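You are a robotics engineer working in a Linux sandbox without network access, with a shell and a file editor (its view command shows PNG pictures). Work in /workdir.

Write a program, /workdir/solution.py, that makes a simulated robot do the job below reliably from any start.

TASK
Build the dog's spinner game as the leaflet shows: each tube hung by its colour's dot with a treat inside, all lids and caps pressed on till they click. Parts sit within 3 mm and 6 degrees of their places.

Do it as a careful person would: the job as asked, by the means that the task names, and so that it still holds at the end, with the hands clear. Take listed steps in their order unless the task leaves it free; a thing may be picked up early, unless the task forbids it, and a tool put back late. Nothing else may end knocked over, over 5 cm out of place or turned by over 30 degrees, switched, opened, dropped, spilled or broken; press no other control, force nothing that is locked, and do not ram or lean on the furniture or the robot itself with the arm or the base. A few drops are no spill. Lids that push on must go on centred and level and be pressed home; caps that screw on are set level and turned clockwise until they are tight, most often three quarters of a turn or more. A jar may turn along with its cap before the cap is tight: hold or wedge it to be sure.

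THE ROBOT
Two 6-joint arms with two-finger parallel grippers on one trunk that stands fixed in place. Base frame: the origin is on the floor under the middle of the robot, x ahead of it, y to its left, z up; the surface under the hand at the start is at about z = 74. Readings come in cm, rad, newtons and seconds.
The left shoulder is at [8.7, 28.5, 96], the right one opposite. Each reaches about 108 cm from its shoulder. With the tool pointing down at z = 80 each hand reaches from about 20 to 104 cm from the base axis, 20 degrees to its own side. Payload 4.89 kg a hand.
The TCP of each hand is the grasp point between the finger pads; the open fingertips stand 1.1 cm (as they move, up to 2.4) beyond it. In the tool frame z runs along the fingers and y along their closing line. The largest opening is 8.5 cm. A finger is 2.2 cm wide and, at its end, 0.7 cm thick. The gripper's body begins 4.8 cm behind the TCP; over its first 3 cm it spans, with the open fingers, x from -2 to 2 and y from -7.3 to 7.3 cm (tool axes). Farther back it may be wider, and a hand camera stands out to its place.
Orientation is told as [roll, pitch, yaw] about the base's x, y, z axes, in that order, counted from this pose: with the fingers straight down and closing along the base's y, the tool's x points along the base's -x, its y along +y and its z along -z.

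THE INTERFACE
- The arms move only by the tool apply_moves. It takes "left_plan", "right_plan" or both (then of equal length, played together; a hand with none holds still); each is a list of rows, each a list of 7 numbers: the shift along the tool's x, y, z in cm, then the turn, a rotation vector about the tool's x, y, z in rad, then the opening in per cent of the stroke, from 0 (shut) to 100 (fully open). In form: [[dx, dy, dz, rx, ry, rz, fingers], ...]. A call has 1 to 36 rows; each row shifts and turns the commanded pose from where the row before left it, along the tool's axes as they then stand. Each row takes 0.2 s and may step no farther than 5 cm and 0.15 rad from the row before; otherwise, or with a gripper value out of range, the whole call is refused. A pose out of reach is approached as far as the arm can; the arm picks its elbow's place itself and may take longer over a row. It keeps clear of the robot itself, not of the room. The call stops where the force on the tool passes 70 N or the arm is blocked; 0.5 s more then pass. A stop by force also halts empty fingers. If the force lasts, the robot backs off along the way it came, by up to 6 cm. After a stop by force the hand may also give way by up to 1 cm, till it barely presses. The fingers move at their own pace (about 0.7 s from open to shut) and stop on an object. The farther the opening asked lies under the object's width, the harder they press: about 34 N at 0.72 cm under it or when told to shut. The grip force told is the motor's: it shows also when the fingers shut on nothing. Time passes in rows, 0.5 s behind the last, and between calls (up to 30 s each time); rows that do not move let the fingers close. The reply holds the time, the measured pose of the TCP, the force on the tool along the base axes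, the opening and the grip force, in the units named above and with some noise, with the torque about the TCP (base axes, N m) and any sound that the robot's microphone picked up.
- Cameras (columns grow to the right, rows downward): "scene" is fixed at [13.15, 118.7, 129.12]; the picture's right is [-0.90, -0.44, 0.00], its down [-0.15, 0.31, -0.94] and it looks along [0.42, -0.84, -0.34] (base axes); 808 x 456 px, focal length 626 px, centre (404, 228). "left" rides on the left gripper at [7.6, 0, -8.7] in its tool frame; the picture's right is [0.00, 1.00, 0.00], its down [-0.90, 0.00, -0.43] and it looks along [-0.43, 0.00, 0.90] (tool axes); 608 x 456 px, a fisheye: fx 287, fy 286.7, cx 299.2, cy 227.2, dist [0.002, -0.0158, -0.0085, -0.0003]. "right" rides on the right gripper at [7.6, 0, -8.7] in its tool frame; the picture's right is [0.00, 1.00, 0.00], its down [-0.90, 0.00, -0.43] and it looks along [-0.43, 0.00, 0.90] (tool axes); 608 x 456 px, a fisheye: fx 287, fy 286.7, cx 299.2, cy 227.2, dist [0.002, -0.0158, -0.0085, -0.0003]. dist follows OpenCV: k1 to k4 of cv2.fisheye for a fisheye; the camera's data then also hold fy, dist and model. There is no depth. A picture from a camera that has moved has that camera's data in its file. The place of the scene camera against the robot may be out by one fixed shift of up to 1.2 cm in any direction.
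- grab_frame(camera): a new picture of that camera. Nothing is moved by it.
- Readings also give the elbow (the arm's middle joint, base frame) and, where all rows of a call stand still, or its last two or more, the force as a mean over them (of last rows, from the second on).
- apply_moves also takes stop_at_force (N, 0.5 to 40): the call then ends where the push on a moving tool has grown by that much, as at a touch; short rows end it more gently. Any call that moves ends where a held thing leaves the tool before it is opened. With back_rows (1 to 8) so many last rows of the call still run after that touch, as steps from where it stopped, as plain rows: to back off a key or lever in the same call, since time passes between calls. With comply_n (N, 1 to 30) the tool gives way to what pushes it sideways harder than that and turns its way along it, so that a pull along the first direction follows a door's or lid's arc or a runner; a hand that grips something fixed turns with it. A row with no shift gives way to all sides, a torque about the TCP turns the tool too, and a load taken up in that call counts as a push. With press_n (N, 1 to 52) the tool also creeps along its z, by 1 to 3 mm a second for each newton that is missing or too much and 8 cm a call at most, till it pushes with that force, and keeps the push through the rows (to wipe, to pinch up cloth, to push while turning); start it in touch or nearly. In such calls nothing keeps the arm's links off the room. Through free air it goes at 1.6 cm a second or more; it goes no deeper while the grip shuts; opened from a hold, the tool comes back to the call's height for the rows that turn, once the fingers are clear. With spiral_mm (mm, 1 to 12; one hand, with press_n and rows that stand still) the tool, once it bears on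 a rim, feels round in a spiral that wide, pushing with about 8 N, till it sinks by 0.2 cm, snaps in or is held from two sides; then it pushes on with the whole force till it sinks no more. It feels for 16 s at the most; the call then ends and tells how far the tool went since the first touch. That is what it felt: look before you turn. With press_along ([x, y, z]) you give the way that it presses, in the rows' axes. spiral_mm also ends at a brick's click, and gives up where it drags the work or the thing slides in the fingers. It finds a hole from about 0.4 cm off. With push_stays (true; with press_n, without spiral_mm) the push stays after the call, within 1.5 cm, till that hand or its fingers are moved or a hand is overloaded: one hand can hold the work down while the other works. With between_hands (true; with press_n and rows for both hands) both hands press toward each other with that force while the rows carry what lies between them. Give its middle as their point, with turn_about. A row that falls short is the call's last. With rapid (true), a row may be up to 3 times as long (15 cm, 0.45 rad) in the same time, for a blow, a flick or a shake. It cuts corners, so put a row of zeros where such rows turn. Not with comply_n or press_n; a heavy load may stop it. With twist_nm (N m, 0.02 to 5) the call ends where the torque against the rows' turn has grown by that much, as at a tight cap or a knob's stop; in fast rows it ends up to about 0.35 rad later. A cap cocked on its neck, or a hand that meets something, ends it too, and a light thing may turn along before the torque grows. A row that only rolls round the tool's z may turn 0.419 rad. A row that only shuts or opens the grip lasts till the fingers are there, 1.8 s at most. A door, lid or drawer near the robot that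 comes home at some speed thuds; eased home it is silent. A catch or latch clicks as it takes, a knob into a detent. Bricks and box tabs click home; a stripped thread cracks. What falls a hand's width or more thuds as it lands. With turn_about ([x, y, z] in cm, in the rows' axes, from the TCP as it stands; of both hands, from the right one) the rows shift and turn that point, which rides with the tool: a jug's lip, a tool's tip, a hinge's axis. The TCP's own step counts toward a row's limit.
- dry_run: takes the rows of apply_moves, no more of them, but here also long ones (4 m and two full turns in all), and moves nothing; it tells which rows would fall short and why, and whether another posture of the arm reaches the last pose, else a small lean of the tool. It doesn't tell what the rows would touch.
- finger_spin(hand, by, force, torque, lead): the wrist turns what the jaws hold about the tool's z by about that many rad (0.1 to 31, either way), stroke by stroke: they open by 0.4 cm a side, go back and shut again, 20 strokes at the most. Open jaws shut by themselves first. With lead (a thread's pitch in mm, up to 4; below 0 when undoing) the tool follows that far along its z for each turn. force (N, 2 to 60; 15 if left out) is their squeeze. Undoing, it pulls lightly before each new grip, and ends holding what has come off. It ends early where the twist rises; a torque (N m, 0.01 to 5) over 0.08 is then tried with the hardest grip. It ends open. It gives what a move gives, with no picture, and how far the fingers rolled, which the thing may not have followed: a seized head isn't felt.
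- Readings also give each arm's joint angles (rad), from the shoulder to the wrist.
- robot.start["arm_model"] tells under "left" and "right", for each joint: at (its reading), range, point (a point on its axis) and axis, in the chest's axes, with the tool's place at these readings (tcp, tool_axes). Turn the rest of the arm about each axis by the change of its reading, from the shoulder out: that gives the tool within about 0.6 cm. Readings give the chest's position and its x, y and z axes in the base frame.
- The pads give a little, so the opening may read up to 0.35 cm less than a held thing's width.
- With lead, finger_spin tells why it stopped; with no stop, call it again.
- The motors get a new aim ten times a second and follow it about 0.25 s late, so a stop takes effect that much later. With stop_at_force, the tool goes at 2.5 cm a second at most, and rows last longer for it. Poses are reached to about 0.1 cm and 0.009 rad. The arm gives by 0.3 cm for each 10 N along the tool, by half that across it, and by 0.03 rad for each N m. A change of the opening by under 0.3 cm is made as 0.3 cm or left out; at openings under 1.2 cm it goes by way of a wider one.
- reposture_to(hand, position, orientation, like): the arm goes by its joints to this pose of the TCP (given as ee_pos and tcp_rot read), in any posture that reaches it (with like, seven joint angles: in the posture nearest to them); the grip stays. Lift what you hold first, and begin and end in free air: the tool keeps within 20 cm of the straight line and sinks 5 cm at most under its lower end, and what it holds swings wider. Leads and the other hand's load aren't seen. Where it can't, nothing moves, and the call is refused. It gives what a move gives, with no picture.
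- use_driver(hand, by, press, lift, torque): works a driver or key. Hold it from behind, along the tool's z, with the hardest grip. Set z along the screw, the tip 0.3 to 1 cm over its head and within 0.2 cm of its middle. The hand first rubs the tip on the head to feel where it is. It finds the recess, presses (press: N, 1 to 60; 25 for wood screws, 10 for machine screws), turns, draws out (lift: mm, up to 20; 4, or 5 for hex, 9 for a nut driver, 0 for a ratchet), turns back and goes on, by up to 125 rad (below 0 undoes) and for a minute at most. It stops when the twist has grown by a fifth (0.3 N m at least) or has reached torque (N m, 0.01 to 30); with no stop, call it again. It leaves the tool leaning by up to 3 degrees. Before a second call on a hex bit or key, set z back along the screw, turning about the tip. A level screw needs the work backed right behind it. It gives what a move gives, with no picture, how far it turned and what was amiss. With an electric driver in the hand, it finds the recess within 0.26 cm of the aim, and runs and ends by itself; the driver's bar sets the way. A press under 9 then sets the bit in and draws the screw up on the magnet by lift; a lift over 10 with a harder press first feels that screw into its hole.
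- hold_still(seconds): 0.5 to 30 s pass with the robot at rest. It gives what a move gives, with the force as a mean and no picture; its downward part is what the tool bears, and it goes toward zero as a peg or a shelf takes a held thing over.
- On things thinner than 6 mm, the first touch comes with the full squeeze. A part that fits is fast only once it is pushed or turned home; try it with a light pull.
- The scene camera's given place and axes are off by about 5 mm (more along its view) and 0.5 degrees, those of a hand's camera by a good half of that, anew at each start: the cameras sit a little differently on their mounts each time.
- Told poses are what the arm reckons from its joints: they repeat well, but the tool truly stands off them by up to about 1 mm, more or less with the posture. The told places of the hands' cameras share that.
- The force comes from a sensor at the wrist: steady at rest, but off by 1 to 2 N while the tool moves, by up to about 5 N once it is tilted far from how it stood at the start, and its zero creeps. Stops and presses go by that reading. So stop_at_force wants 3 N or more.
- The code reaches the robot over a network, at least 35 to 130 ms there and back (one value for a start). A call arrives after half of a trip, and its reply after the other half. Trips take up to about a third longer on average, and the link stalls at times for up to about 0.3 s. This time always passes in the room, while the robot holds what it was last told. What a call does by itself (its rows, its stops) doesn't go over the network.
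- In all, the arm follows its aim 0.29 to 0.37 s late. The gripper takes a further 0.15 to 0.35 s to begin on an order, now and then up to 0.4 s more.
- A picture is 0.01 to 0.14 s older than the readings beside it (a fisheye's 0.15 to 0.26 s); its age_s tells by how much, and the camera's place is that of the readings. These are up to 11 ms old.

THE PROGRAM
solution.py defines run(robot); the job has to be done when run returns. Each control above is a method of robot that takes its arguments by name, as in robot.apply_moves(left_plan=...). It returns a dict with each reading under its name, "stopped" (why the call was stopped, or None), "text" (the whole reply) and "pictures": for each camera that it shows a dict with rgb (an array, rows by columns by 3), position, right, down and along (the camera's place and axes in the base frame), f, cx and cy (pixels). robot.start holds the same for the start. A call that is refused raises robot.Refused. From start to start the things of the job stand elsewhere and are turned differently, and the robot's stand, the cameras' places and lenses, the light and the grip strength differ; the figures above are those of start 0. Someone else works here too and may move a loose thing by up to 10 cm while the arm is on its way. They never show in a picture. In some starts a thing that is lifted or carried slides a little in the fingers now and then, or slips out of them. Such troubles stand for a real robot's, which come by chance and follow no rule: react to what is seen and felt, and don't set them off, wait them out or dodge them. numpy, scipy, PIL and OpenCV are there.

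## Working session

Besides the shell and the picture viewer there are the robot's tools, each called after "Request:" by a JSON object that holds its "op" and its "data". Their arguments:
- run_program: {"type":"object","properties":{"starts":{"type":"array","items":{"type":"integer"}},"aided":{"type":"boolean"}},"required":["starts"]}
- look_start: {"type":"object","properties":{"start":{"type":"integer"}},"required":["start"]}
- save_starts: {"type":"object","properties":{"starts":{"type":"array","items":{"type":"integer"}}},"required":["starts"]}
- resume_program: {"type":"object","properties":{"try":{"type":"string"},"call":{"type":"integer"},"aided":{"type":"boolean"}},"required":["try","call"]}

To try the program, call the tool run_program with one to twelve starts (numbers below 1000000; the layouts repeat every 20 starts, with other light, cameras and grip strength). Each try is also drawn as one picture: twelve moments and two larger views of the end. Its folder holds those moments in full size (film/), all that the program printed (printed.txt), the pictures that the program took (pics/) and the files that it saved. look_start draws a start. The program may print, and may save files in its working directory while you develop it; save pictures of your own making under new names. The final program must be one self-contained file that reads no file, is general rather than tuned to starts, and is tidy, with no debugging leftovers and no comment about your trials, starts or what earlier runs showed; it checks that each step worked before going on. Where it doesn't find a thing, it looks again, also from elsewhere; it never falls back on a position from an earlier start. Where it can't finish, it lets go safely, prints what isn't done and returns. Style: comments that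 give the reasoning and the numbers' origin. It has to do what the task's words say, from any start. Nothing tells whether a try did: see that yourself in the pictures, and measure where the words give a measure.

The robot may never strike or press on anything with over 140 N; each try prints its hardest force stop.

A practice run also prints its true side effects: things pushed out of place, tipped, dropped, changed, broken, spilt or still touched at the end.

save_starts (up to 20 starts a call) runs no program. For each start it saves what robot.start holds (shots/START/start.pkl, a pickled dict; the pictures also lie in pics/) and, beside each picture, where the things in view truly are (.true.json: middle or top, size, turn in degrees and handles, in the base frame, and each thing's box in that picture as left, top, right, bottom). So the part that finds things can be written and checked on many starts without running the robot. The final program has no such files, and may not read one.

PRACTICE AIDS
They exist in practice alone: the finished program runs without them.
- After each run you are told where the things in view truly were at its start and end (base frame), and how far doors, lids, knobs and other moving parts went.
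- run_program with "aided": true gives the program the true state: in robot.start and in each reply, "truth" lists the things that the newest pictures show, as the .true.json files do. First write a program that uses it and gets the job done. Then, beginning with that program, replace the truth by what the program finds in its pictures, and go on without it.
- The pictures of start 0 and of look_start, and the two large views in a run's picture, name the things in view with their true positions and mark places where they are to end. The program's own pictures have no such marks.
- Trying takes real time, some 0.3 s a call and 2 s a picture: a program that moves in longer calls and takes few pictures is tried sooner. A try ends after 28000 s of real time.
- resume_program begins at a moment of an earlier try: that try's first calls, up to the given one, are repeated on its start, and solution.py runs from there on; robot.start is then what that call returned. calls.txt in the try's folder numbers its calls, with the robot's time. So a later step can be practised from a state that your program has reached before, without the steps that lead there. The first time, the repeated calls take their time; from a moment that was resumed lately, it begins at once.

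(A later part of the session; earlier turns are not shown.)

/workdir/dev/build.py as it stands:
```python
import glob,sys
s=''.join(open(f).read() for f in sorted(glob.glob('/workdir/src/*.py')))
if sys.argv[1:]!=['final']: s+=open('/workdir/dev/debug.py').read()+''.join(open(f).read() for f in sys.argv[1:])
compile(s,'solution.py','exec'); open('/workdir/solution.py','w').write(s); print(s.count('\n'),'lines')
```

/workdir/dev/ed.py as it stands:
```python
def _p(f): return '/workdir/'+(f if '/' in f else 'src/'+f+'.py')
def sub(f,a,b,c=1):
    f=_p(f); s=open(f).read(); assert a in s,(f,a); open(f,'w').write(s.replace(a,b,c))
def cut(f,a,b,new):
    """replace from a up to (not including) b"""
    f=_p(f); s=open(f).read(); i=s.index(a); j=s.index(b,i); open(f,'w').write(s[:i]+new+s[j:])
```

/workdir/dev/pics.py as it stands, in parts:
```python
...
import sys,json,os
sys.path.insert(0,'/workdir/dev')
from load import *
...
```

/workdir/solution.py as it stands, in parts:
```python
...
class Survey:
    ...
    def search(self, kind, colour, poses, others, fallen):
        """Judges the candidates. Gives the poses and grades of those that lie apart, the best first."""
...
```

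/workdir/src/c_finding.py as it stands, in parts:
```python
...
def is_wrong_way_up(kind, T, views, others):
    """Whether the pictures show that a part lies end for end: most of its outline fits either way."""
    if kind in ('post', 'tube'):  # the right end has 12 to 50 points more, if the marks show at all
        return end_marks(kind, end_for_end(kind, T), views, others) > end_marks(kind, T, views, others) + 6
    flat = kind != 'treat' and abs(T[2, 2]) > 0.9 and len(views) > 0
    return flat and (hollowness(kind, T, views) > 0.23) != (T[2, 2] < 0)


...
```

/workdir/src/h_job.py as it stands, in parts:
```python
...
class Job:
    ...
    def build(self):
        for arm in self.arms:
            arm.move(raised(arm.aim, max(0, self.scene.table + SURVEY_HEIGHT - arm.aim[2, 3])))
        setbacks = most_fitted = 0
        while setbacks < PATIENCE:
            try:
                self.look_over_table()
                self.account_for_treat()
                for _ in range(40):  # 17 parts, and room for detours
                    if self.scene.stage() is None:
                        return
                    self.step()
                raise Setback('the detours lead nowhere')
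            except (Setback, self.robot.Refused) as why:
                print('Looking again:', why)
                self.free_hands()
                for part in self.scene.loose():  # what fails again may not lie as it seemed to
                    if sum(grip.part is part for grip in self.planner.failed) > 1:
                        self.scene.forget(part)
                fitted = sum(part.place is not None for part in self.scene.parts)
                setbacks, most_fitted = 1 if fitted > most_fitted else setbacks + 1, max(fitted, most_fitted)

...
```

Request:
{"op": "run_program", "data": {"starts": [41,44,45,47], "aided": true}}

```text
start 41: the program ran to its end; ended at 1666 s after 856 calls; force stops 0; side effects: none; picture: runs/040_start41/film.png
truly, at the start (base frame, cm): spinner board middle [70.2, -5.1, 75.3], turned -91.0 degrees; forked post middle [86.2, -42.3, 79.6], turned -162.0 degrees; forked post middle [51.6, -38.1, 79.6], turned -134.0 degrees; forked post middle [80.8, -23.0, 79.6], turned 10.0 degrees; forked post middle [67.6, -50.2, 79.6], turned 43.0 degrees; red tube middle [63.8, -30.6, 78.6], turned -93.0 degrees; treat ball middle [50.5, -24.3, 75.1], turned -176.0 degrees; yellow tube middle [71.3, -28.2, 78.6], turned -112.0 degrees; treat ball middle [85.0, -26.8, 75.1], turned -74.0 degrees; blue tube middle [56.2, -29.0, 78.6], turned -93.0 degrees; treat ball middle [56.4, -21.8, 75.1], turned -125.0 degrees; post cap middle [84.2, 7.7, 74.8], turned -27.0 degrees; post cap middle [72.2, 25.5, 74.8], turned -117.0 degrees; post cap middle [64.1, 16.2, 74.8], turned -83.0 degrees; post cap middle [51.3, 17.2, 74.8], turned -140.0 degrees; tube lid middle [51.7, 25.6, 74.7], turned 127.0 degrees
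truly, at the end (base frame, cm): spinner board middle [70.1, -5.1, 75.3], turned -91.0 degrees; forked post middle [69.9, -16.8, 80.6], turned -91.0 degrees; forked post middle [70.4, 6.6, 80.6], turned -91.0 degrees; forked post middle [70.0, -9.0, 80.6], turned 89.0 degrees; forked post middle [70.1, -1.3, 80.6], turned 89.0 degrees; red tube middle [70.2, 2.5, 83.0], turned -91.0 degrees; yellow tube middle [70.1, -5.2, 83.0], turned -91.0 degrees; blue tube middle [70.0, -13.0, 83.0], turned -91.0 degrees; post cap middle [70.1, -1.4, 86.1], turned 89.0 degrees; post cap middle [70.4, 6.6, 86.0], turned 89.0 degrees; post cap middle [65.6, -14.3, 77.4], turned -138.0 degrees; post cap middle [69.9, -16.8, 86.1], turned 89.0 degrees; tube lid middle [69.8, -13.0, 87.3], turned -107.0 degrees; tube lid middle [70.1, -5.2, 87.3], turned -18.0 degrees; tube lid middle [70.2, 2.5, 87.3], turned -20.0 degrees; purple button base middle [58.6, -58.7, 75.0], turned -90.0 degrees
Looking again: test drop
Looking again: test drop
A treat slipped over tube 3 and is not seen elsewhere; it is taken to be inside.
Looking again: test drop
Looking again: test drop
Looking again: test drop
Looking again: test drop
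Looking again: test drop
Looking again: no cap is seen where it can be taken
Done.

start 44: the program ran to its end; ended at 2798 s after 1370 calls; force stops 0; side effects: none; picture: runs/040_start44/film.png
truly, at the start (base frame, cm): spinner board middle [61.2, 9.9, 75.3], turned -91.0 degrees; forked post middle [49.5, -32.4, 79.6], turned -53.0 degrees; forked post middle [41.8, -38.6, 79.6], turned -109.0 degrees; forked post middle [68.4, -25.5, 79.6], turned -53.0 degrees; forked post middle [56.9, -33.9, 79.6], turned -141.0 degrees; red tube middle [55.5, -15.5, 78.6], turned 8.0 degrees; treat ball middle [49.3, 15.5, 75.1], turned -97.0 degrees; yellow tube middle [70.2, -12.8, 78.6], turned -121.0 degrees; treat ball middle [38.6, 7.1, 75.1], turned 66.0 degrees; blue tube middle [45.8, -15.2, 78.6], turned 48.0 degrees; treat ball middle [38.6, -2.8, 75.1], turned 9.0 degrees; post cap middle [67.4, 31.7, 74.8], turned -87.0 degrees; post cap middle [64.1, 37.5, 74.8], turned 102.0 degrees; post cap middle [50.6, 33.4, 74.8], turned 74.0 degrees; post cap middle [57.0, 35.7, 74.8], turned 19.0 degrees; tube lid middle [43.3, 38.0, 74.7], turned -176.0 degrees
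truly, at the end (base frame, cm): spinner board middle [61.2, 9.9, 75.3], turned -91.0 degrees; forked post middle [61.0, -1.8, 80.6], turned -91.0 degrees; forked post middle [61.3, 21.7, 80.6], turned -91.0 degrees; forked post middle [61.2, 13.8, 80.6], turned -91.0 degrees; forked post middle [61.1, 6.0, 80.6], turned -91.0 degrees; red tube middle [61.2, 17.8, 83.0], turned 89.0 degrees; yellow tube middle [61.0, 9.8, 83.0], turned -90.0 degrees; blue tube middle [61.0, 2.2, 83.0], turned 89.0 degrees; post cap middle [61.1, 6.0, 86.0], turned 89.0 degrees; post cap middle [64.0, 24.5, 77.8], turned -155.0 degrees; post cap middle [61.2, 13.8, 86.0], turned 89.0 degrees; post cap middle [61.3, 21.7, 86.0], turned 89.0 degrees; tube lid middle [61.0, 2.2, 87.3], turned -108.0 degrees; tube lid middle [61.4, 9.8, 87.3], turned 163.0 degrees; tube lid middle [61.3, 17.8, 87.3], turned 73.0 degrees; yellow button base middle [47.8, -52.3, 75.0], turned -90.0 degrees
Looking again: the post is not where it was
Looking again: test drop
A treat slipped over tube 2 and is not seen elsewhere; it is taken to be inside.
Looking again: test drop
Looking again: the lid is not where it was
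Looking again: test drop
Looking again: a lid has been moved
Looking again: the lid is not between the fingers
Looking again: test drop
Looking again: the lid is not between the fingers
Looking again: test drop
Looking again: test drop
Looking again: test drop
Looking again: test drop
Looking again: no cap is seen where it can be taken
Done.

start 45: the program ran to its end; ended at 1867 s after 954 calls; force stops 0; side effects: none; picture: runs/040_start45/film.png
truly, at the start (base frame, cm): spinner board middle [68.6, -2.5, 75.3], turned -89.0 degrees; forked post middle [47.5, -3.7, 79.6], turned -79.0 degrees; forked post middle [72.0, -33.1, 79.6], turned -56.0 degrees; forked post middle [59.4, -34.3, 79.6], turned 169.0 degrees; forked post middle [59.3, -28.4, 79.6], turned -96.0 degrees; red tube middle [69.6, -25.0, 78.6], turned -74.0 degrees; treat ball middle [76.6, 16.7, 75.1], turned 142.0 degrees; yellow tube middle [80.4, -25.8, 78.6], turned -141.0 degrees; treat ball middle [53.8, 24.4, 75.1], turned 177.0 degrees; blue tube middle [54.5, -19.5, 78.6], turned 63.0 degrees; treat ball middle [78.7, -1.5, 75.1], turned 158.0 degrees; post cap middle [85.1, 16.9, 74.8], turned 173.0 degrees; post cap middle [80.1, 24.1, 74.8], turned 94.0 degrees; post cap middle [56.4, 11.7, 74.8], turned -87.0 degrees; post cap middle [61.9, 25.9, 74.8], turned -101.0 degrees; tube lid middle [56.2, 32.2, 74.7], turned -82.0 degrees
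truly, at the end (base frame, cm): spinner board middle [68.6, -2.5, 75.3], turned -89.0 degrees; forked post middle [68.5, 9.2, 80.6], turned -89.0 degrees; forked post middle [68.6, 1.4, 80.6], turned -89.0 degrees; forked post middle [68.6, -6.4, 80.6], turned 91.0 degrees; forked post middle [68.8, -14.1, 80.6], turned -89.0 degrees; red tube middle [68.6, 5.4, 83.0], turned -89.0 degrees; treat ball middle [68.4, -2.6, 79.9], turned 160.0 degrees; yellow tube middle [68.6, -2.6, 83.0], turned -90.0 degrees; blue tube middle [68.6, -10.3, 83.0], turned 91.0 degrees; treat ball middle [69.1, -10.4, 79.9], turned -24.0 degrees; post cap middle [68.6, -6.4, 86.0], turned -89.0 degrees; post cap middle [68.6, 1.4, 86.0], turned 91.0 degrees; post cap middle [68.8, -14.1, 86.1], turned 91.0 degrees; post cap middle [68.5, 9.2, 86.0], turned -89.0 degrees; tube lid middle [68.4, -2.6, 87.3], turned 73.0 degrees; tube lid middle [68.5, 5.4, 87.3], turned -17.0 degrees
Looking again: test drop
Looking again: test drop
A treat slipped over tube 3 and is not seen elsewhere; it is taken to be inside.
Looking again: test drop
Looking again: test drop
Looking again: test drop
Looking again: test drop
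Looking again: test drop
Looking again: test drop
Done.

start 47: the program ran to its end; ended at 1839 s after 953 calls; force stops 0; side effects: none; picture: runs/040_start47/film.png
truly, at the start (base frame, cm): spinner board middle [68.9, 5.0, 75.3], turned -88.0 degrees; forked post middle [72.9, -33.5, 79.6], turned -64.0 degrees; forked post middle [80.2, -12.8, 79.6], turned -53.0 degrees; forked post middle [55.5, -12.8, 79.6], turned 125.0 degrees; forked post middle [58.2, -33.2, 79.6], turned -49.0 degrees; red tube middle [67.6, -16.6, 78.6], turned 156.0 degrees; treat ball middle [63.8, -27.9, 75.1], turned -15.0 degrees; yellow tube middle [78.0, -24.0, 78.6], turned -174.0 degrees; treat ball middle [53.7, 32.9, 75.1], turned -149.0 degrees; blue tube middle [51.9, -19.0, 78.6], turned 171.0 degrees; treat ball middle [48.9, -5.5, 75.1], turned 106.0 degrees; post cap middle [82.3, 18.7, 74.8], turned 53.0 degrees; post cap middle [79.3, 31.8, 74.8], turned -69.0 degrees; post cap middle [54.8, 21.0, 74.8], turned -80.0 degrees; post cap middle [71.1, 27.5, 74.8], turned -107.0 degrees; tube lid middle [58.3, 44.0, 74.7], turned 95.0 degrees
truly, at the end (base frame, cm): spinner board middle [68.9, 4.9, 75.3], turned -88.0 degrees; forked post middle [68.8, 8.7, 80.6], turned -88.0 degrees; forked post middle [69.0, 1.0, 80.6], turned -88.0 degrees; forked post middle [68.6, 16.6, 80.6], turned 91.0 degrees; forked post middle [69.2, -6.8, 80.6], turned -88.0 degrees; red tube middle [68.7, 12.5, 83.0], turned 91.0 degrees; yellow tube middle [68.9, 4.9, 83.0], turned -89.0 degrees; blue tube middle [69.1, -2.8, 83.0], turned 92.0 degrees; post cap middle [82.4, 18.7, 74.8], turned 53.0 degrees; post cap middle [79.2, 31.9, 74.8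], turned -70.0 degrees; post cap middle [54.9, 21.0, 74.8], turned -80.0 degrees; post cap middle [55.9, 39.5, 74.8], turned 100.0 degrees; tube lid middle [68.8, 4.9, 87.3], turned -15.0 degrees; tube lid middle [68.7, 12.5, 87.3], turned 164.0 degrees; tube lid middle [68.6, 14.7, 88.1], turned -174.0 degrees; purple button base middle [58.6, -48.7, 75.0], turned -90.0 degrees
Looking again: test drop
Looking again: test drop
Looking again: test drop
Looking again: the lid is not between the fingers
Looking again: test drop
Looking again: test drop
Looking again: test drop
Looking again: the cap is not between the fingers
Looking again: the cap does not go in
Looking again: the cap does not go in
Looking again: the cap does not go in
Looking again: the cap does not go in
Not done: cap 1 is not in its place; cap 2 is not in its place; cap 3 is not in its place; cap 4 is not in its place
```

```bash
cd /workdir; python3 dev/build.py final; for s in 41 44 45 47; do echo == $s; grep -E "DROPPED|SKIP|SETBACK|search (lid|cap|treat)|SET DOWN|CLOSE|CRASH|END" runs/040_start$s/trace.txt | grep -v "test drop" | cut -c1-190 | head -70 > /tmp/t$s.txt; wc -l /tmp/t$s.txt; done; cat /tmp/t41.txt; cat /tmp/t47.txt
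```

```text
1991 lines
== 41
47 /tmp/t41.txt
== 44
70 /tmp/t44.txt
== 45
55 /tmp/t45.txt
== 47
53 /tmp/t47.txt
[188] DROPPED treat share 0.75 [66.69 -9.18 91.69] thud
[214]    search treat [([59.0, -8.9, 75.1], 1.0, 0.82), ([69.3, 7.7, 77.7], 1.0, 0.37), ([67.5, -4.5, 77.7], 1.0, 0.34), ([67.5, -13.0, 77.7], 1.0, 0.32)]
[214] CLOSE VIEWS [59.04 -8.89 75.14]
[221]    search treat [([59.1, -8.9, 75.1], 1.0, 0.95), ([80.5, -70.1, 75.1], 1.0, 0.27), ([59.5, -66.6, 75.1], 1.0, 0.25), ([68.5, -7.2, 77.7], 1.0, 0.23)]
[250] DROPPED treat share 1.0 [ 69.68 -12.72  91.79] thud
[276]    search treat [([80.5, -70.1, 75.1], 1.0, 0.33), ([67.6, -12.1, 77.7], 1.0, 0.23), ([67.7, -5.2, 77.7], 1.0, 0.22), ([59.5, -66.6, 75.1], 1.0, 0.21)]
[276] CLOSE VIEWS [ 80.52 -70.13  75.14]
[283] CLOSE VIEWS [ 67.65 -12.08  77.74]
[289] CLOSE VIEWS [67.73 -5.2  77.74]
[295] CLOSE VIEWS [ 59.51 -66.62  75.14]
[301]    search treat [([71.7, 10.0, 77.7], 1.0, 0.29), ([80.6, -69.9, 75.1], 1.0, 0.27), ([73.6, 8.3, 77.7], 1.0, 0.27), ([66.7, -14.4, 77.7], 1.0, 0.21)]
[301] CLOSE VIEWS [71.75 10.03 77.74]
[308] CLOSE VIEWS [73.55  8.29 77.74]
[314]    search treat [([94.1, 19.2, 75.1], 1.0, 0.36), ([68.1, -3.5, 77.7], 1.0, 0.3), ([80.6, -69.9, 75.1], 1.0, 0.27), ([68.7, -15.3, 77.7], 1.0, 0.25)]
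[314] CLOSE VIEWS [94.08 19.2  75.14]
[316]    search treat [([94.2, 19.1, 75.1], 1.0, 0.37), ([68.1, -3.5, 77.7], 1.0, 0.3), ([80.6, -69.9, 75.1], 1.0, 0.27), ([68.7, -15.3, 77.7], 1.0, 0.25)]
[342]    search treat [([94.2, 19.1, 75.1], 1.0, 0.37), ([68.3, -6.4, 77.7], 1.0, 0.32), ([80.6, -69.9, 75.1], 1.0, 0.27), ([67.4, -13.0, 77.7], 1.0, 0.19)]
[396] DROPPED lid share 0.24 [64.39 16.73 91.78] thud
[423]    search lid [([62.8, 26.4, 74.7], -1.0, 0.65), ([91.2, 25.5, 75.9], 0.9, 0.31), ([90.0, 35.7, 76.5], 0.5, 0.31), ([91.2, 7.2, 75.9], 0.9, 0.28)]
[423] CLOSE VIEWS [62.79 26.4  74.74]
[429]    search lid [([62.8, 26.4, 74.7], -1.0, 0.7), ([90.7, 35.1, 75.9], 1.0, 0.31), ([90.5, 25.6, 75.9], 0.9, 0.3), ([91.2, 7.2, 75.9], 0.9, 0.28)]
[435] SET DOWN [62.61 30.35 76.49] 0.0
[448] SET DOWN [62.   30.   74.04] 1.0
[508] DROPPED lid share 0.6 [62.76  2.26 91.81] thud
[535]    search lid [([56.7, 2.5, 74.7], -1.0, 0.72), ([85.1, -70.9, 77.4], 0.7, 0.36), ([90.3, 35.1, 75.7], 1.0, 0.33), ([79.4, -67.3, 75.9], -0.9, 0.31)]
[535] CLOSE VIEWS [56.67  2.5  74.74]
[541]    search lid [([56.7, 2.5, 74.7], -1.0, 0.76), ([85.1, -70.9, 77.4], 0.7, 0.36), ([90.3, 35.1, 75.7], 1.0, 0.33), ([79.4, -67.3, 75.9], -0.9, 0.31)]
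[547] SET DOWN [58.7  25.2  76.49] 0.0
[561] SET DOWN [58.8  25.6  74.04] 1.0
[613] DROPPED cap share 0.27 [56.35  8.08 91.81] thud
[639]    search cap [([58.7, 5.4, 74.9], 1.0, 0.87), ([66.1, -65.0, 75.5], -0.8, 0.26)]
[639] CLOSE VIEWS [58.69  5.36 74.89]
[645]    search cap [([58.7, 5.3, 74.9], 1.0, 0.77), ([66.1, -65.0, 75.5], -0.8, 0.26)]
[676] DROPPED cap share 0.66 [71.   13.13 91.9 ] thud
[703]    search cap [([68.6, 15.9, 74.9], -1.0, 0.65), ([68.8, -16.6, 89.3], -0.2, 0.29), ([66.1, -66.8, 75.9], 0.8, 0.2)]
[703] CLOSE VIEWS [68.64 15.87 74.89]
[709]    search cap [([68.6, 15.9, 74.9], -1.0, 0.66), ([68.8, -16.6, 89.3], -0.2, 0.29), ([66.1, -66.8, 75.9], 0.8, 0.2)]
[715] SET DOWN [58.03 24.99 75.29] -0.0
[729] SET DOWN [58.   25.2  74.04] 1.0
[767] DROPPED cap share 0.9 [69.66  0.5  91.7 ] thud
[794]    search cap [([65.7, -14.3, 77.5], -1.0, 0.49), ([68.8, -16.1, 89.4], 0.1, 0.26), ([66.2, -66.8, 76.0], 0.8, 0.22), ([65.9, -64.7, 75.3], -0.7, 0.19)]
[794] CLOSE VIEWS [ 65.69 -14.27  77.49]
[801] CLOSE VIEWS [ 68.84 -16.09  89.37]
[807]    search cap [([65.7, -14.2, 77.5], -1.0, 0.6), ([69.9, -17.1, 88.2], -0.0, 0.19), ([70.5, 6.6, 88.2], 0.0, 0.11)]
[828] SETBACK no cap is seen where it can be taken
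[828] SKIP cap 2
[856] END cpu 219
[198] DROPPED treat share 0.28 [54.69 -2.44 91.91] 
[224]    search treat [([54.5, -4.9, 75.1], 1.0, 0.68), ([67.4, -0.9, 77.7], 1.0, 0.49), ([67.2, 2.9, 77.7], 1.0, 0.37), ([67.6, 10.1, 77.7], 1.0, 0.35)]
[224] CLOSE VIEWS [54.47 -4.89 75.14]
[231] CLOSE VIEWS [67.38 -0.9  77.74]
[237] CLOSE VIEWS [67.16  2.88 77.74]
[244] CLOSE VIEWS [67.63 10.14 77.74]
[250]    search treat [([54.5, -4.9, 75.1], 1.0, 0.71), ([68.4, 19.7, 77.7], 1.0, 0.45), ([51.6, -70.5, 75.1], 1.0, 0.3), ([80.2, -60.6, 75.1], 1.0, 0.21)]
[283] DROPPED treat share 0.69 [64.59 -3.48 91.84] thud
[309]    search treat [([65.1, -3.5, 77.7], 1.0, 0.85), ([51.4, -70.8, 75.1], 1.0, 0.4), ([67.1, 2.9, 77.7], 1.0, 0.38), ([81.3, -60.7, 75.1], 1.0, 0.29)]
[309] CLOSE VIEWS [65.07 -3.51 77.74]
[316]    search treat [([65.0, -3.5, 77.7], 1.0, 0.85), ([51.4, -70.8, 75.1], 1.0, 0.4), ([67.7, 18.1, 77.7], 1.0, 0.4), ([67.0, -4.6, 77.7], 1.0, 0.38)]
[330] SET DOWN [ 54.   -14.8   74.04] 1.0
[379] DROPPED lid share 0.89 [70.18 15.95 91.45] 
[406]    search lid [([68.1, 25.0, 74.7], 1.0, 0.79), ([76.3, -61.1, 76.6], 0.8, 0.43), ([57.3, -57.1, 75.3], 0.9, 0.33), ([80.8, -69.9, 75.9], -0.9, 0.31)]
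[406] CLOSE VIEWS [68.13 25.02 74.75]
[412]    search lid [([68.1, 25.0, 74.7], 1.0, 0.83), ([76.3, -61.1, 76.6], 0.8, 0.43), ([57.3, -57.1, 75.3], 0.9, 0.33), ([75.2, -59.5, 76.5], 0.0, 0.32)]
[451] SETBACK the lid is not between the fingers
[478]    search lid [([48.3, 43.5, 74.7], 1.0, 0.74), ([76.3, -61.1, 76.6], 0.8, 0.42), ([80.5, -69.0, 76.3], -0.5, 0.33), ([90.0, 45.5, 75.9], -0.9, 0.32)]
[478] CLOSE VIEWS [48.31 43.49 74.75]
[484]    search lid [([48.3, 43.5, 74.7], 1.0, 0.78), ([76.3, -61.1, 76.6], 0.8, 0.42), ([80.5, -69.0, 76.3], -0.5, 0.33), ([90.0, 45.4, 75.9], 0.9, 0.26)]
[504] DROPPED lid share 0.14 [51.27 38.03 91.8 ] thud
[531]    search lid [([51.3, 37.6, 74.7], 1.0, 0.74), ([76.5, -61.3, 76.5], -0.8, 0.49), ([78.9, -57.2, 76.3], 0.5, 0.32), ([57.4, -57.1, 75.3], 0.9, 0.32)]
[531] CLOSE VIEWS [51.27 37.6  74.75]
[537]    search lid [([51.3, 37.6, 74.8], 1.0, 0.81), ([76.5, -61.3, 76.5], -0.8, 0.49), ([78.9, -57.2, 76.3], 0.5, 0.32), ([57.4, -57.1, 75.3], 0.9, 0.32)]
[591] DROPPED lid share 0.39 [68.65 14.51 92.02] 
[618]    search lid [([73.9, -61.4, 76.6], -0.8, 0.55), ([57.3, -57.1, 75.3], 0.9, 0.36), ([90.0, 45.4, 75.9], 0.9, 0.35), ([77.8, -56.1, 76.5], -0.5, 0.3)]
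[618] CLOSE VIEWS [ 73.91 -61.38  76.58]
[625] CLOSE VIEWS [ 57.34 -57.1   75.29]
[631] CLOSE VIEWS [68.13 12.82 88.78]
[638]    search lid [([57.6, -57.1, 75.1], 0.9, 0.46), ([90.9, 45.0, 75.9], 0.9, 0.29), ([79.8, -70.5, 76.5], 0.5, 0.25), ([67.1, -49.0, 75.9], 0.9, 0.24)]
[638] CLOSE VIEWS [ 67.07 -49.03  75.88]
[645]    search lid [([57.6, -57.1, 75.2], 0.9, 0.47), ([90.9, 45.0, 75.9], 0.9, 0.29), ([78.8, -57.2, 76.5], 0.5, 0.28), ([79.8, -70.5, 76.5], 0.5, 0.25)]
[645] CLOSE VIEWS [ 78.8  -57.23  76.49]
[651]    search lid [([87.3, 24.5, 76.7], 0.5, 0.53), ([57.6, -57.1, 75.2], 0.9, 0.47), ([90.9, 45.0, 75.9], 0.9, 0.29), ([67.3, -48.4, 75.9], -0.9, 0.27)]
[651] CLOSE VIEWS [87.32 24.48 76.71]
[658]    search lid [([57.6, -57.1, 75.2], 0.9, 0.47), ([67.3, -48.4, 75.9], -0.9, 0.27), ([81.0, -67.7, 76.5], -0.5, 0.25), ([90.4, 44.8, 75.9], 0.9, 0.25)]
[658] SETBACK no lid is seen where it can be taken
[658] SKIP lid 2
[669] DROPPED cap share 0.49 [69.99 22.29 91.89] thud
[696]    search cap [([65.2, 43.8, 74.9], -1.0, 0.73), ([61.1, -68.5, 75.3], 0.8, 0.38)]
[696] CLOSE VIEWS [65.16 43.78 74.9 ]
[702]    search cap [([65.1, 43.8, 75.8], 0.1, 0.71), ([61.1, -68.5, 75.3], 0.8, 0.38)]
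[706] SETBACK the cap is not between the fingers
[733]    search cap [([65.2, 43.8, 74.9], -1.0, 0.73), ([59.9, -66.5, 76.3], 0.8, 0.36)]
[733] CLOSE VIEWS [65.16 43.81 74.9 ]
[739]    search cap [([65.1, 43.8, 74.9], -1.0, 0.7), ([59.9, -66.5, 76.3], 0.8, 0.36)]
[745] SET DOWN [56.04 39.75 76.5 ] -0.0
[758] SET DOWN [56.   39.6  74.05] 1.0
[787] SETBACK the cap does not go in
[840] SETBACK the cap does not go in
[893] SETBACK the cap does not go in
[946] SETBACK the cap does not go in
[953] END cpu 312
```

Request:
{"op": "run_program", "data": {"starts": [66,67]}}

```text
start 66: the program ran to its end; ended at 902 s after 445 calls; force stops 0; side effects: none; picture: runs/041_start66/film.png
truly, at the start (base frame, cm): spinner board middle [70.0, -0.2, 75.3], turned -90.0 degrees; forked post middle [54.4, -41.2, 79.6], turned -165.0 degrees; forked post middle [82.1, -36.8, 79.6], turned -17.0 degrees; forked post middle [81.8, -45.2, 79.6], turned 63.0 degrees; forked post middle [61.7, -37.8, 79.6], turned -2.0 degrees; red tube middle [64.9, -27.6, 78.6], turned -61.0 degrees; treat ball middle [53.1, 22.9, 75.1], turned -156.0 degrees; yellow tube middle [75.1, -27.2, 78.6], turned -126.0 degrees; treat ball middle [51.9, 13.0, 75.1], turned -4.0 degrees; blue tube middle [50.4, -25.0, 78.6], turned -131.0 degrees; treat ball middle [58.8, -9.6, 75.1], turned 38.0 degrees; post cap middle [81.3, 22.3, 74.8], turned 154.0 degrees; post cap middle [71.3, 28.0, 74.8], turned 178.0 degrees; post cap middle [70.3, 20.6, 74.8], turned -64.0 degrees; post cap middle [59.8, 26.5, 74.8], turned -119.0 degrees; tube lid middle [51.5, 33.7, 74.7], turned 29.0 degrees
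truly, at the end (base frame, cm): spinner board middle [69.9, -0.3, 75.3], turned -90.0 degrees; forked post middle [69.9, -4.2, 80.6], turned -90.0 degrees; forked post middle [69.9, 11.4, 80.6], turned -90.0 degrees; forked post middle [69.9, 3.6, 80.6], turned 90.0 degrees; forked post middle [69.8, -12.0, 80.6], turned -90.0 degrees; red tube middle [69.9, 7.5, 83.0], turned -90.0 degrees; yellow tube middle [70.1, -0.3, 83.0], turned -89.0 degrees; blue tube middle [69.8, -8.1, 83.0], turned -91.0 degrees; treat ball middle [69.8, -8.0, 79.9], turned 38.0 degrees; post cap middle [69.9, 11.4, 86.0], turned -90.0 degrees; post cap middle [69.8, -12.0, 86.0], turned -90.0 degrees; post cap middle [69.9, -4.2, 86.0], turned 89.0 degrees; post cap middle [69.9, 3.6, 86.0], turned -90.0 degrees; tube lid middle [69.8, 7.5, 87.3], turned 103.0 degrees; tube lid middle [69.9, -8.1, 87.3], turned -166.0 degrees; tube lid middle [69.7, -0.3, 87.3], turned 44.0 degrees
Looking again: the lid is not between the fingers
Done.

start 67: the program crashed; ended at 304 s after 163 calls; force stops 0; side effects: none; picture: runs/041_start67/film.png
truly, at the start (base frame, cm): spinner board middle [68.9, 5.0, 75.3], turned -88.0 degrees; forked post middle [72.9, -33.5, 79.6], turned -64.0 degrees; forked post middle [80.2, -12.8, 79.6], turned -53.0 degrees; forked post middle [55.5, -12.8, 79.6], turned 125.0 degrees; forked post middle [58.2, -33.2, 79.6], turned -49.0 degrees; red tube middle [67.6, -16.6, 78.6], turned 156.0 degrees; treat ball middle [63.8, -27.9, 75.1], turned -15.0 degrees; yellow tube middle [78.0, -24.0, 78.6], turned -174.0 degrees; treat ball middle [53.7, 32.9, 75.1], turned -149.0 degrees; blue tube middle [51.9, -19.0, 78.6],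 turned 171.0 degrees; treat ball middle [48.9, -5.5, 75.1], turned 106.0 degrees; post cap middle [82.3, 18.7, 74.8], turned 53.0 degrees; post cap middle [79.3, 31.8, 74.8], turned -69.0 degrees; post cap middle [54.8, 21.0, 74.8], turned -80.0 degrees; post cap middle [71.1, 27.5, 74.8], turned -107.0 degrees; tube lid middle [58.3, 44.0, 74.7], turned 95.0 degrees
truly, at the end (base frame, cm): spinner board middle [68.9, 5.0, 75.3], turned -88.0 degrees; forked post middle [68.8, 8.9, 80.6], turned -88.0 degrees; forked post middle [69.0, 1.1, 80.6], turned -88.0 degrees; forked post middle [68.6, 16.7, 80.6], turned 92.0 degrees; forked post middle [63.8, -31.9, 74.9], turned 39.0 degrees; red tube middle [67.6, -16.6, 78.6], turned 156.0 degrees; treat ball middle [63.6, -26.9, 75.1], turned -9.0 degrees; yellow tube middle [78.0, -24.0, 78.6], turned -174.0 degrees; treat ball middle [53.7, 32.9, 75.1], turned -149.0 degrees; blue tube middle [51.9, -19.0, 78.6], turned 171.0 degrees; treat ball middle [48.9, -5.5, 75.1], turned 106.0 degrees; post cap middle [82.3, 18.7, 74.8], turned 53.0 degrees; post cap middle [79.3, 31.8, 74.8], turned -69.0 degrees; post cap middle [54.8, 21.0, 74.8], turned -80.0 degrees; post cap middle [71.1, 27.5, 74.8], turned -107.0 degrees; tube lid middle [58.3, 44.0, 74.7], turned 95.0 degrees
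Looking again: the right arm did not arrive: stopped in row 5 (right hand): the held thing left the tool; the commanded pose is now the measured one
Looking again: the right arm did not arrive: stopped in row 6 (right hand): the held thing left the tool; the commanded pose is now the measured one
Traceback (most recent call last):
  File "solution.py", line 1990, in run
    job.build()
    ~~~~~~~~~^^
  File "solution.py", line 1960, in build
    self.look_over_table()
    ~~~~~~~~~~~~~~~~~~~~^^
  File "solution.py", line 1636, in look_over_table
    hints = scene.find_parts(survey, bool(scene.parts), inspected)  # at first all stand as they were laid out
  File "solution.py", line 1315, in find_parts
    found = [(Part(kind, colour, T), grade) for T, grade in survey.search(kind, colour, poses, self.things(), fallen)]
                                                            ~~~~~~~~~~~~~^^^^^^^^^^^^^^^^^^^^^^^^^^^^^^^^^^^^^^^^^^^^
  File "solution.py", line 784, in search
    if grade == 0 or fallen and is_wrong_way_up(kind, T, self.nearest_views(kind, T, others)[:3], others):
                                ~~~~~~~~~~~~~~~^^^^^^^^^^^^^^^^^^^^^^^^^^^^^^^^^^^^^^^^^^^^^^^^^^^^^^^^^^
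  File "solution.py", line 642, in is_wrong_way_up
    return end_marks(kind, end_for_end(kind, T), views, others) > end_marks(kind, T, views, others) + 6
           ~~~~~~~~~^^^^^^^^^^^^^^^^^^^^^^^^^^^^^^^^^^^^^^^^^^^
  File "solution.py", line 630, in end_marks
    return total / len(views)
           ~~~~~~^~~~~~~~~~~~
ZeroDivisionError: float division by zero
```

```bash
cd /workdir && grep -B7 -A1 "not between the fingers" runs/040_start4[47]/trace.txt | cut -d/ -f2- | sed 's/trace.txt//' | cut -c1-190; sed -n '/^\[787\]/,$p' runs/040_start47/trace.txt | head -3 | cut -c1-200; grep -B22 -m1 "cap does not go in" runs/040_start47/trace.txt | cut -c1-160
```

```text
040_start44/-[823]    board 0.99 at [61.21 10.01 75.3 ] tilt 0.0 | err [ 0.01  0.11 -0.  ] tt 0 yaw 0.2
040_start44/-[823]    gone? lid 1 False 0.9
040_start44/-[823] PICK lid left [47.51 33.42 74.03] up 1.0 yaw/lean [-30.   0.] w 4.9 6.9 cost 1.1
040_start44/-[825]    measure lid 0.65 at [47.7  33.41 74.73] tilt 0.0 | err [ 0.1  -0.19 -0.87] tt 24 yaw -21.5
040_start44/-[825]    gone? cap None False 0.9
040_start44/-[826]    move l z 76.38 miss [ 0.02 -0.05  0.08] F [ 0.54  0.05 -0.27] op 6.88 0.0  
040_start44/-[827]    measure lid 0.34 at [47.59 33.47 74.73] tilt 0.0 | err [-0.01 -0.13 -0.87] tt 24 yaw -21.5
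040_start44/:[827] SETBACK the lid is not between the fingers
040_start44/-[854]    search cap [([50.7, -62.9, 75.8], -0.8, 0.4), ([51.3, 32.4, 76.3], 0.8, 0.28)]
--
040_start44/-[972] SURVEY table 74.03 wall 79.6 [array([-0.11,  0.18, -0.11,  0.  ,  0.  , -0.  ]), array([ 0.03, -0.03,  0.1 ,  0.  ,  0.  ,  0.  ])] missing [] [('cap', [57, 35], 1), ('cap
040_start44/-[972] PICK lid left [49.93 23.06 74.46] up 0.95 yaw/lean [-90.  -0.] w 4.9 5.8 cost 6.5
040_start44/-[974]    measure lid 0.65 at [49.96 23.38 75.13] tilt 17.4 | err [0.06 0.18 0.43] tt 180 yaw 15.9
040_start44/-[974]    gone? cap None False 0.95
040_start44/-[974]    gone? cap None False 0.82
040_start44/-[975]    move l z 77.21 miss [ 0.04 -0.04 -0.11] F [ 0.68  0.62 -0.29] op 5.8 0.1  
040_start44/-[976]    measure lid 0.39 at [50.   23.09 75.14] tilt 17.4 | err [ 0.1  -0.11  0.44] tt 180 yaw 16.0
040_start44/:[976] SETBACK the lid is not between the fingers
040_start44/-[1003]    search lid [([49.9, 23.3, 74.7], -1.0, 0.75), ([47.7, -52.1, 75.9], 0.9, 0.33), ([68.5, -71.1, 76.5], 0.0, 0.28), ([81.5, 50.3, 75.9], -0.9, 0.27)]
--
040_start47/-[444] CONFIRM lid 0
040_start47/-[447]    board 0.99 at [68.97  4.91 75.42] tilt 0.0 | err [0.07 0.01 0.12] tt 0 yaw -0.5
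040_start47/-[447]    gone? lid 0 False 0.91
040_start47/-[447] PICK lid left [58.35 43.99 74.05] up 1.0 yaw/lean [-0.  0.] w 4.9 6.9 cost 0.0
040_start47/-[449]    measure lid 0.76 at [58.32 44.04 74.75] tilt 0.0 | err [0.02 0.04 0.05] tt 0 yaw 85.0
040_start47/-[450]    move l z 76.5 miss [-0.01  0.02 -0.02] F [-0.43  0.6   0.21] op 6.88 0.1  
040_start47/-[451]    measure lid 0.04 at [58.28 44.07 74.74] tilt 0.0
040_start47/:[451] SETBACK the lid is not between the fingers
040_start47/-[478]    search lid [([48.3, 43.5, 74.7], 1.0, 0.74), ([76.3, -61.1, 76.6], 0.8, 0.42), ([80.5, -69.0, 76.3], -0.5, 0.33), ([90.0, 45.5, 75.9], -0.9, 0.32)]
--
040_start47/-[696] CLOSE VIEWS [65.16 43.78 74.9 ]
040_start47/-[702]    search cap [([65.1, 43.8, 75.8], 0.1, 0.71), ([61.1, -68.5, 75.3], 0.8, 0.38)]
040_start47/-[702] SURVEY table 74.05 wall 89.2 [array([-0.13,  0.2 , -0.41,  0.  , -0.  ,  0.01]), array([-0.18,  0.15,  0.08,  0.  , -0.01, -0.  ])] missing [] [('cap', [55, 21], 1), ('cap
040_start47/-[702] PICK cap left [64.54 44.48 75.66] up 0.13 yaw/lean [131.  35.] w 4.9 6.9 cost 4.6
040_start47/-[704]    measure cap 0.62 at [65.51 43.36 75.77] tilt 82.3
040_start47/-[705]    move l z 77.2 miss [-0.07  0.02 -0.01] F [-0.11 -1.31  2.7 ] op 6.92 0.1  
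040_start47/-[706]    measure cap 0.31 at [65.41 43.47 75.77] tilt 82.3
040_start47/:[706] SETBACK the cap is not between the fingers
040_start47/-[733]    search cap [([65.2, 43.8, 74.9], -1.0, 0.73), ([59.9, -66.5, 76.3], 0.8, 0.36)]
[787]    move l z 91.03 miss [ 0.02  0.03 -1.23] F [-0.9  0.2  2.1] op 4.91 29.5  TOUCH
[787] SETBACK the cap does not go in
[790]    move l z 76.88 miss [ 0.05 -0.02 -0.96] F [-0.3  0.4  1.5] op 4.88 29.3  TOUCH
[763]    move l z 76.57 miss [ 0.36 -0.03 -0.24] F [ 1.4 -0.8  4.2] op 2.48 29.9  TOUCH
[764]    move l z 76.58 miss [ 0.01  0.   -0.01] F [ 1.41 -0.63  4.11] op 3.6 0.1  
[764] PICK cap left [79.36 31.79 74.05] up 1.0 yaw/lean [-70.   0.] w 4.9 6.9 cost 0.1
[767]    measure cap 0.74 at [79.35 31.79 74.9 ] tilt 0.0 | err [ 0.05 -0.01  0.1 ] tt 0 yaw -1.8
[767]    gone? cap None False 0.83
[768]    move l z 76.44 miss [-0.03 -0.    0.04] F [-0.22  0.23  0.87] op 6.92 0.1  
[769]    measure cap 0.74 at [79.38 31.77 74.88] tilt 0.0 | err [ 0.08 -0.03  0.08] tt 0 yaw -0.8
[770]    move l z 76.46 miss [-0.03 -0.    0.02] F [-0.3   0.24  1.01] op 4.91 29.3  
[771]    load [-0.04  0.05  1.58] [ 0.12 -0.  ] sup [0.66 0.62] at [79.42 31.79 74.88] tilt 0.1 | err [ 0.12 -0.01 -0.02] tt 0 yaw -0.8
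[771] INSTALL cap 0
[774]    load [-0.03  0.05  1.58] [ 0.12 -0.  ] sup [0.59 0.7 ] at [68.64 16.63 90.25] tilt 0.0 | err [ 0.14 -0.07  0.05] tt 0 yaw -0.6
[774]    board 0.95 at [69.    4.99 75.42] tilt 0.0 | err [0.1  0.09 0.12] tt 0 yaw -0.5
[775]    move l z 91.17 miss [-0.02  0.06 -1.43] F [0.  0.5 2. ] op 4.91 29.9  TOUCH
[778]    load [-0.03  0.04  1.58] [ 0.12 -0.  ] sup [0.65 0.7 ] at [68.64 16.8  90.29] tilt 0.0 | err [0.14 0.   0.09] tt 0 yaw -0.6
[778]    board 0.96 at [68.95  4.98 75.43] tilt 0.0 | err [0.05 0.08 0.13] tt 0 yaw -0.4
[779]    move l z 91.16 miss [-0.02 -0.05 -1.41] F [-0.6  0.6  2.6] op 4.91 29.2  TOUCH
[782]    load [-0.03  0.04  1.58] [ 0.12 -0.  ] sup [0.69 0.71] at [68.65 16.77 90.28] tilt 0.0 | err [ 0.15 -0.03  0.08] tt 0 yaw -0.6
[782]    board 0.92 at [68.96  4.99 75.45] tilt 0.0 | err [0.06 0.09 0.15] tt 0 yaw -0.5
[783]    move l z 91.17 miss [ 0.03  0.04 -1.4 ] F [-0.3  0.8  2.5] op 4.91 29.7  TOUCH
[786]    load [0.04 0.04 1.63] [ 0.08 -0.  ] sup [0.38 0.69] at [68.56 16.73 90.25] tilt 0.5 | err [ 0.06 -0.07  0.05] tt 5 yaw -0.1
[786]    board 0.96 at [68.95  4.97 75.43] tilt 0.0 | err [0.05 0.07 0.13] tt 0 yaw -0.5
[787]    move l z 91.03 miss [ 0.02  0.03 -1.23] F [-0.9  0.2  2.1] op 4.91 29.5  TOUCH
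[787] SETBACK the cap does not go in
```

```bash
cd /workdir && cat > /tmp/e5.py <<'E'
import sys; sys.path.insert(0,'/workdir/dev')
from ed import *
sub('c_finding',"""    if kind in ('post', 'tube'):  # the right end""","""    if not views or kind == 'treat':
        return False
    if kind in ('post', 'tube'):  # the right end""")
sub('c_finding',"""    flat = kind != 'treat' and abs(T[2, 2]) > 0.9 and len(views) > 0
    return flat and (hollowness""","""    return abs(T[2, 2]) > 0.9 and (hollowness""")
sub('h_job',"""            except (Setback, self.robot.Refused) as why:
""","""            except Exception as why:  # a setback, a refused call or a fit with nothing to go on: all get a new look
""")
E
python3 /tmp/e5.py; python3 dev/build.py final; cat runs/041_start67/printed.txt | head -3 | cut -c1-100; cat dev/pics.py | head -20; ls runs/041_start67/pics | wc -l
```

```text
1992 lines
Looking again: the right arm did not arrive: stopped in row 5 (right hand): the held thing left the 
Looking again: the right arm did not arrive: stopped in row 6 (right hand): the held thing left the 
Traceback (most recent call last):
"""Views of a clean (unlogged) run, from its pictures' json alone. python3 dev/pics.py RUN cols scale picnos"""
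import sys,json,os
sys.path.insert(0,'/workdir/dev')
from load import *
class PicArm:
    def __init__(s,name): s.name=name; s.mount=np.zeros(6); s.cast=None; s.offsets=[]; s.T=None; s.op=STROKE
    def measured(s): return s.T.copy()
    def opening(s): return s.op
_C=np.column_stack([[0,1,0],unit(np.array([-.9027,0,-.4304])),unit(np.array([-.4304,0,.9027]))])
def picviews(run,calib=True):
    d=f'/workdir/runs/{run}/pics/'; arms={h:PicArm(h) for h in('left','right')}; V={}
    for f in sorted(glob.glob(d+'*.png'),key=lambda f:int(os.path.basename(f).split('_')[0])):
        n,c=os.path.basename(f)[:-4].split('_'); n=int(n)
        if n==0 or c=='scene': continue
        p=json.load(open(f[:-4]+'.json')); p={k:np.array(v) if isinstance(v,list) else v for k,v in p.items()}; p['rgb']=cv2.imread(f)[:,:,::-1].copy()
        R=Rotation.from_matrix(np.column_stack([p['right'],p['down'],p['along']])@_C.T).as_matrix()
        T=np.eye(4); T[:3,:3]=R; T[:3,3]=p['position']-R@CAMERA; arms[c].T=T
        V[n]=View(p,arms[c]); V[n].n=n
    vs=list(V.values())
    arms['right'].cast=table_tint(vs[:6],74); arms['left'].cast=table_tint(vs[6:12],74)
142
```

View /workdir/runs/041_start67/film.png

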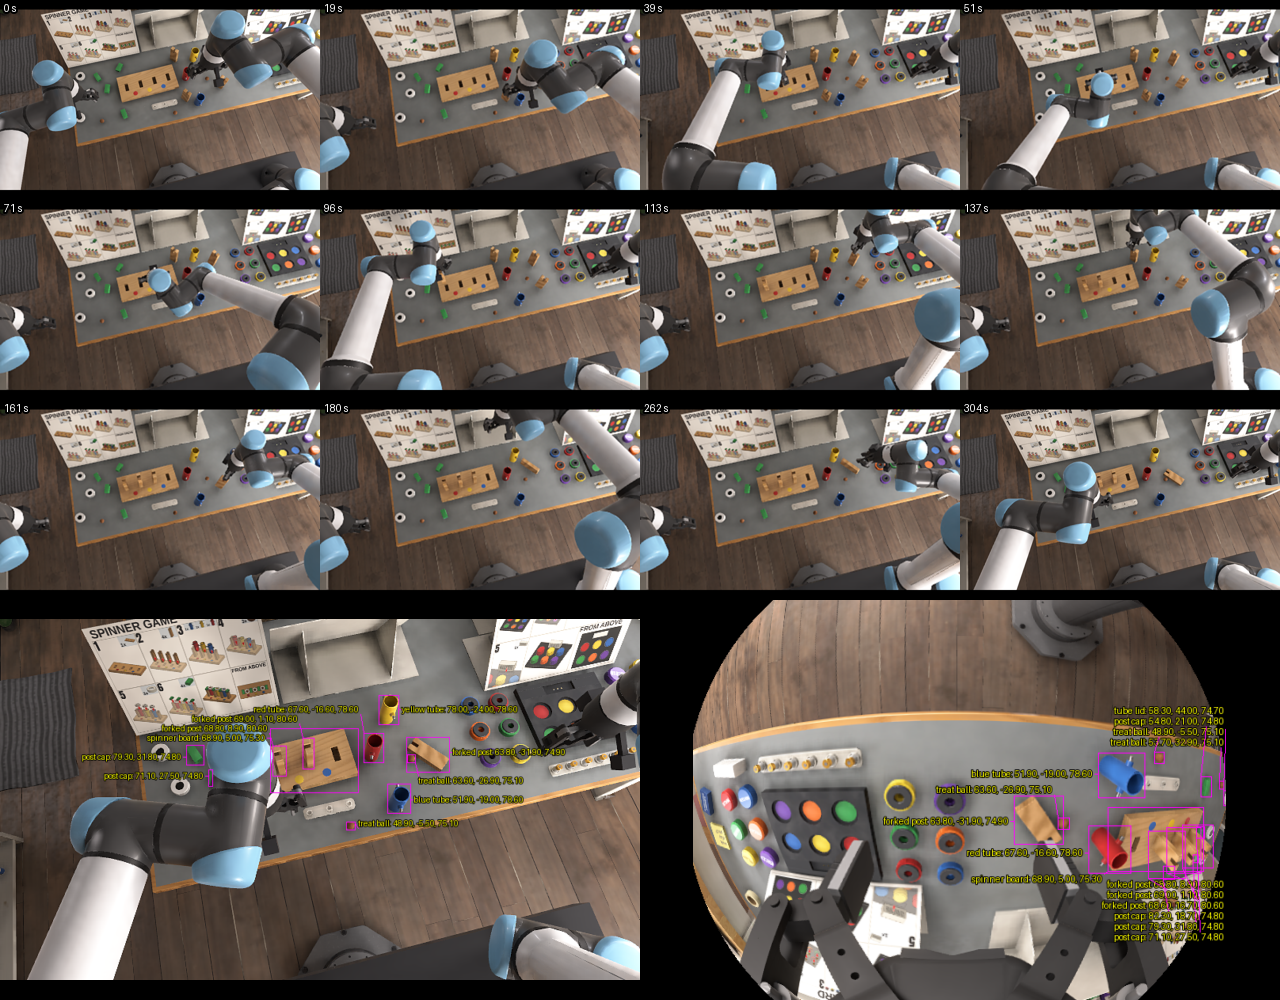

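```bash
cd /workdir && awk 'length>120{print FILENAME":"FNR": "length": "$0}' src/*.py | cut -c1-220; python3 - <<'E'
import ast,re
s=open('/workdir/solution.py').read(); t=ast.parse(s)
names=[]
for n in ast.walk(t):
    if isinstance(n,(ast.FunctionDef,ast.ClassDef)): names.append(n.name)
for n in t.body:
    if isinstance(n,ast.Assign):
        names+=[x.id for tg in n.targets for x in ast.walk(tg) if isinstance(x,ast.Name)]
print('unused:',[n for n in set(names) if len(re.findall(r'\b'+n+r'\b',s))<2])
print([l for l in s.splitlines() if re.search(r'#.*(trial|start \d|run \d|earlier|measured on|seen in|TODO|debug)',l)])
E
```

```text
src/c_finding.py:126: 122:     """By what share the middle of a flat-lying lid or cap is darker than its rim: it is shaded if the open side is up."""
src/c_finding.py:129: 121:     middle, rim = (np.array([np.median(view.colours(view.project(carry(face, points))[None])[..., 1]) for view in views])
src/c_finding.py:250: 121:         return [(best[i, j], level((XS[i], YS[j], self.table), yaws[scores[:, i, j].argmax()]) @ rest) for i, j in peaks]
src/c_finding.py:266: 122:         heights = [other.solids[0].distance(carry(inverse(U), points)) for other, U in others if other is SHAPES['board']]
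src/c_finding.py:299: 122:         for T, grade in sorted((self.judge(kind, colour, T, others, fallen) for T in poses), key=lambda entry: -entry[1]):
src/d_arm.py:106: 125:         return [pose(p[:3], Rotation.from_euler('ZXY', p[3:]).as_rotvec()) @ tool_pose((0, 0, 0), 0) for p in inner] + [goal]
src/d_arm.py:187: 121:         heights = np.maximum(heights, ((x - wall + 0.5) * STAND_SLOPE).clip(0, STAND_HEIGHT)[:, None]).astype(np.float32)
src/f_scene.py:43: 126:         return [part for part in self.loose() if not part.upright or part.middle()[2] > self.table + part.shape.centre[2] + 1]
src/f_scene.py:81: 130:         gone = [part] + [other for other in self.parts if other.place is not None and part in self.mates(other.kind, other.place)]
src/f_scene.py:160: 121:             survey = survey.discounting(board + [(part.shape, part.pose) for part in self.parts if part.colour == BROWN])
src/f_scene.py:161: 122:             poses = survey.likeliest(kind, EDGES, [place for place in on_board if not 0.1 < place[0][2, 2] < 0.99], count)
src/f_scene.py:164: 126:             poses = survey.likeliest(kind, EDGES, [(end_for_end(kind, rest), cells & plain) for rest, cells in places], count)
src/f_scene.py:167: 122:             poses += survey.likeliest(kind, colour, [(raised(rest, BUILT_TOP), built) for rest in RESTS[kind]], count + 3)
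src/f_scene.py:176: 126:             found = [(Part(kind, colour, T), grade) for T, grade in survey.search(kind, colour, poses, self.things(), fallen)]
src/g_planner.py:86: 121:             grip.arm, T, room, grip.width, grip.width + 2 * RELEASE_GAP, carried=carry(in_hand, grip.part.shape.corners))
src/h_job.py:85: 125:             poses = [self.scene.aloft(tool_pose(point + 9 * UP + (2 - lean / 2) * heading(yaw * DEG), yaw * DEG, lean * DEG))
src/h_job.py:223: 123:         slid, better = fit(part.shape, part.pose, [view], spread, others, about, 7 if part.kind in ('cap', 'treat') else 3)
src/h_job.py:256: 126:             if arm.load.shape.hides(carry(to_load, circle(2.1, 0, 12) + mouth), carry(to_load @ T, CAMERA), 0.1).mean() < 0.3:
src/h_job.py:377: 124:             options.append((self.planner.strain(arm, T, room, opening) + 40 * abs(lean) - 0.01 * arm.side * top[1], arm, T))
src/h_job.py:406: 129:                 gaps = {place: np.linalg.norm((scene.mouth(place) - arm.aim[:3, 3])[:2]) for place in scene.open_places('treat')}
unused: ['run']
[]
```

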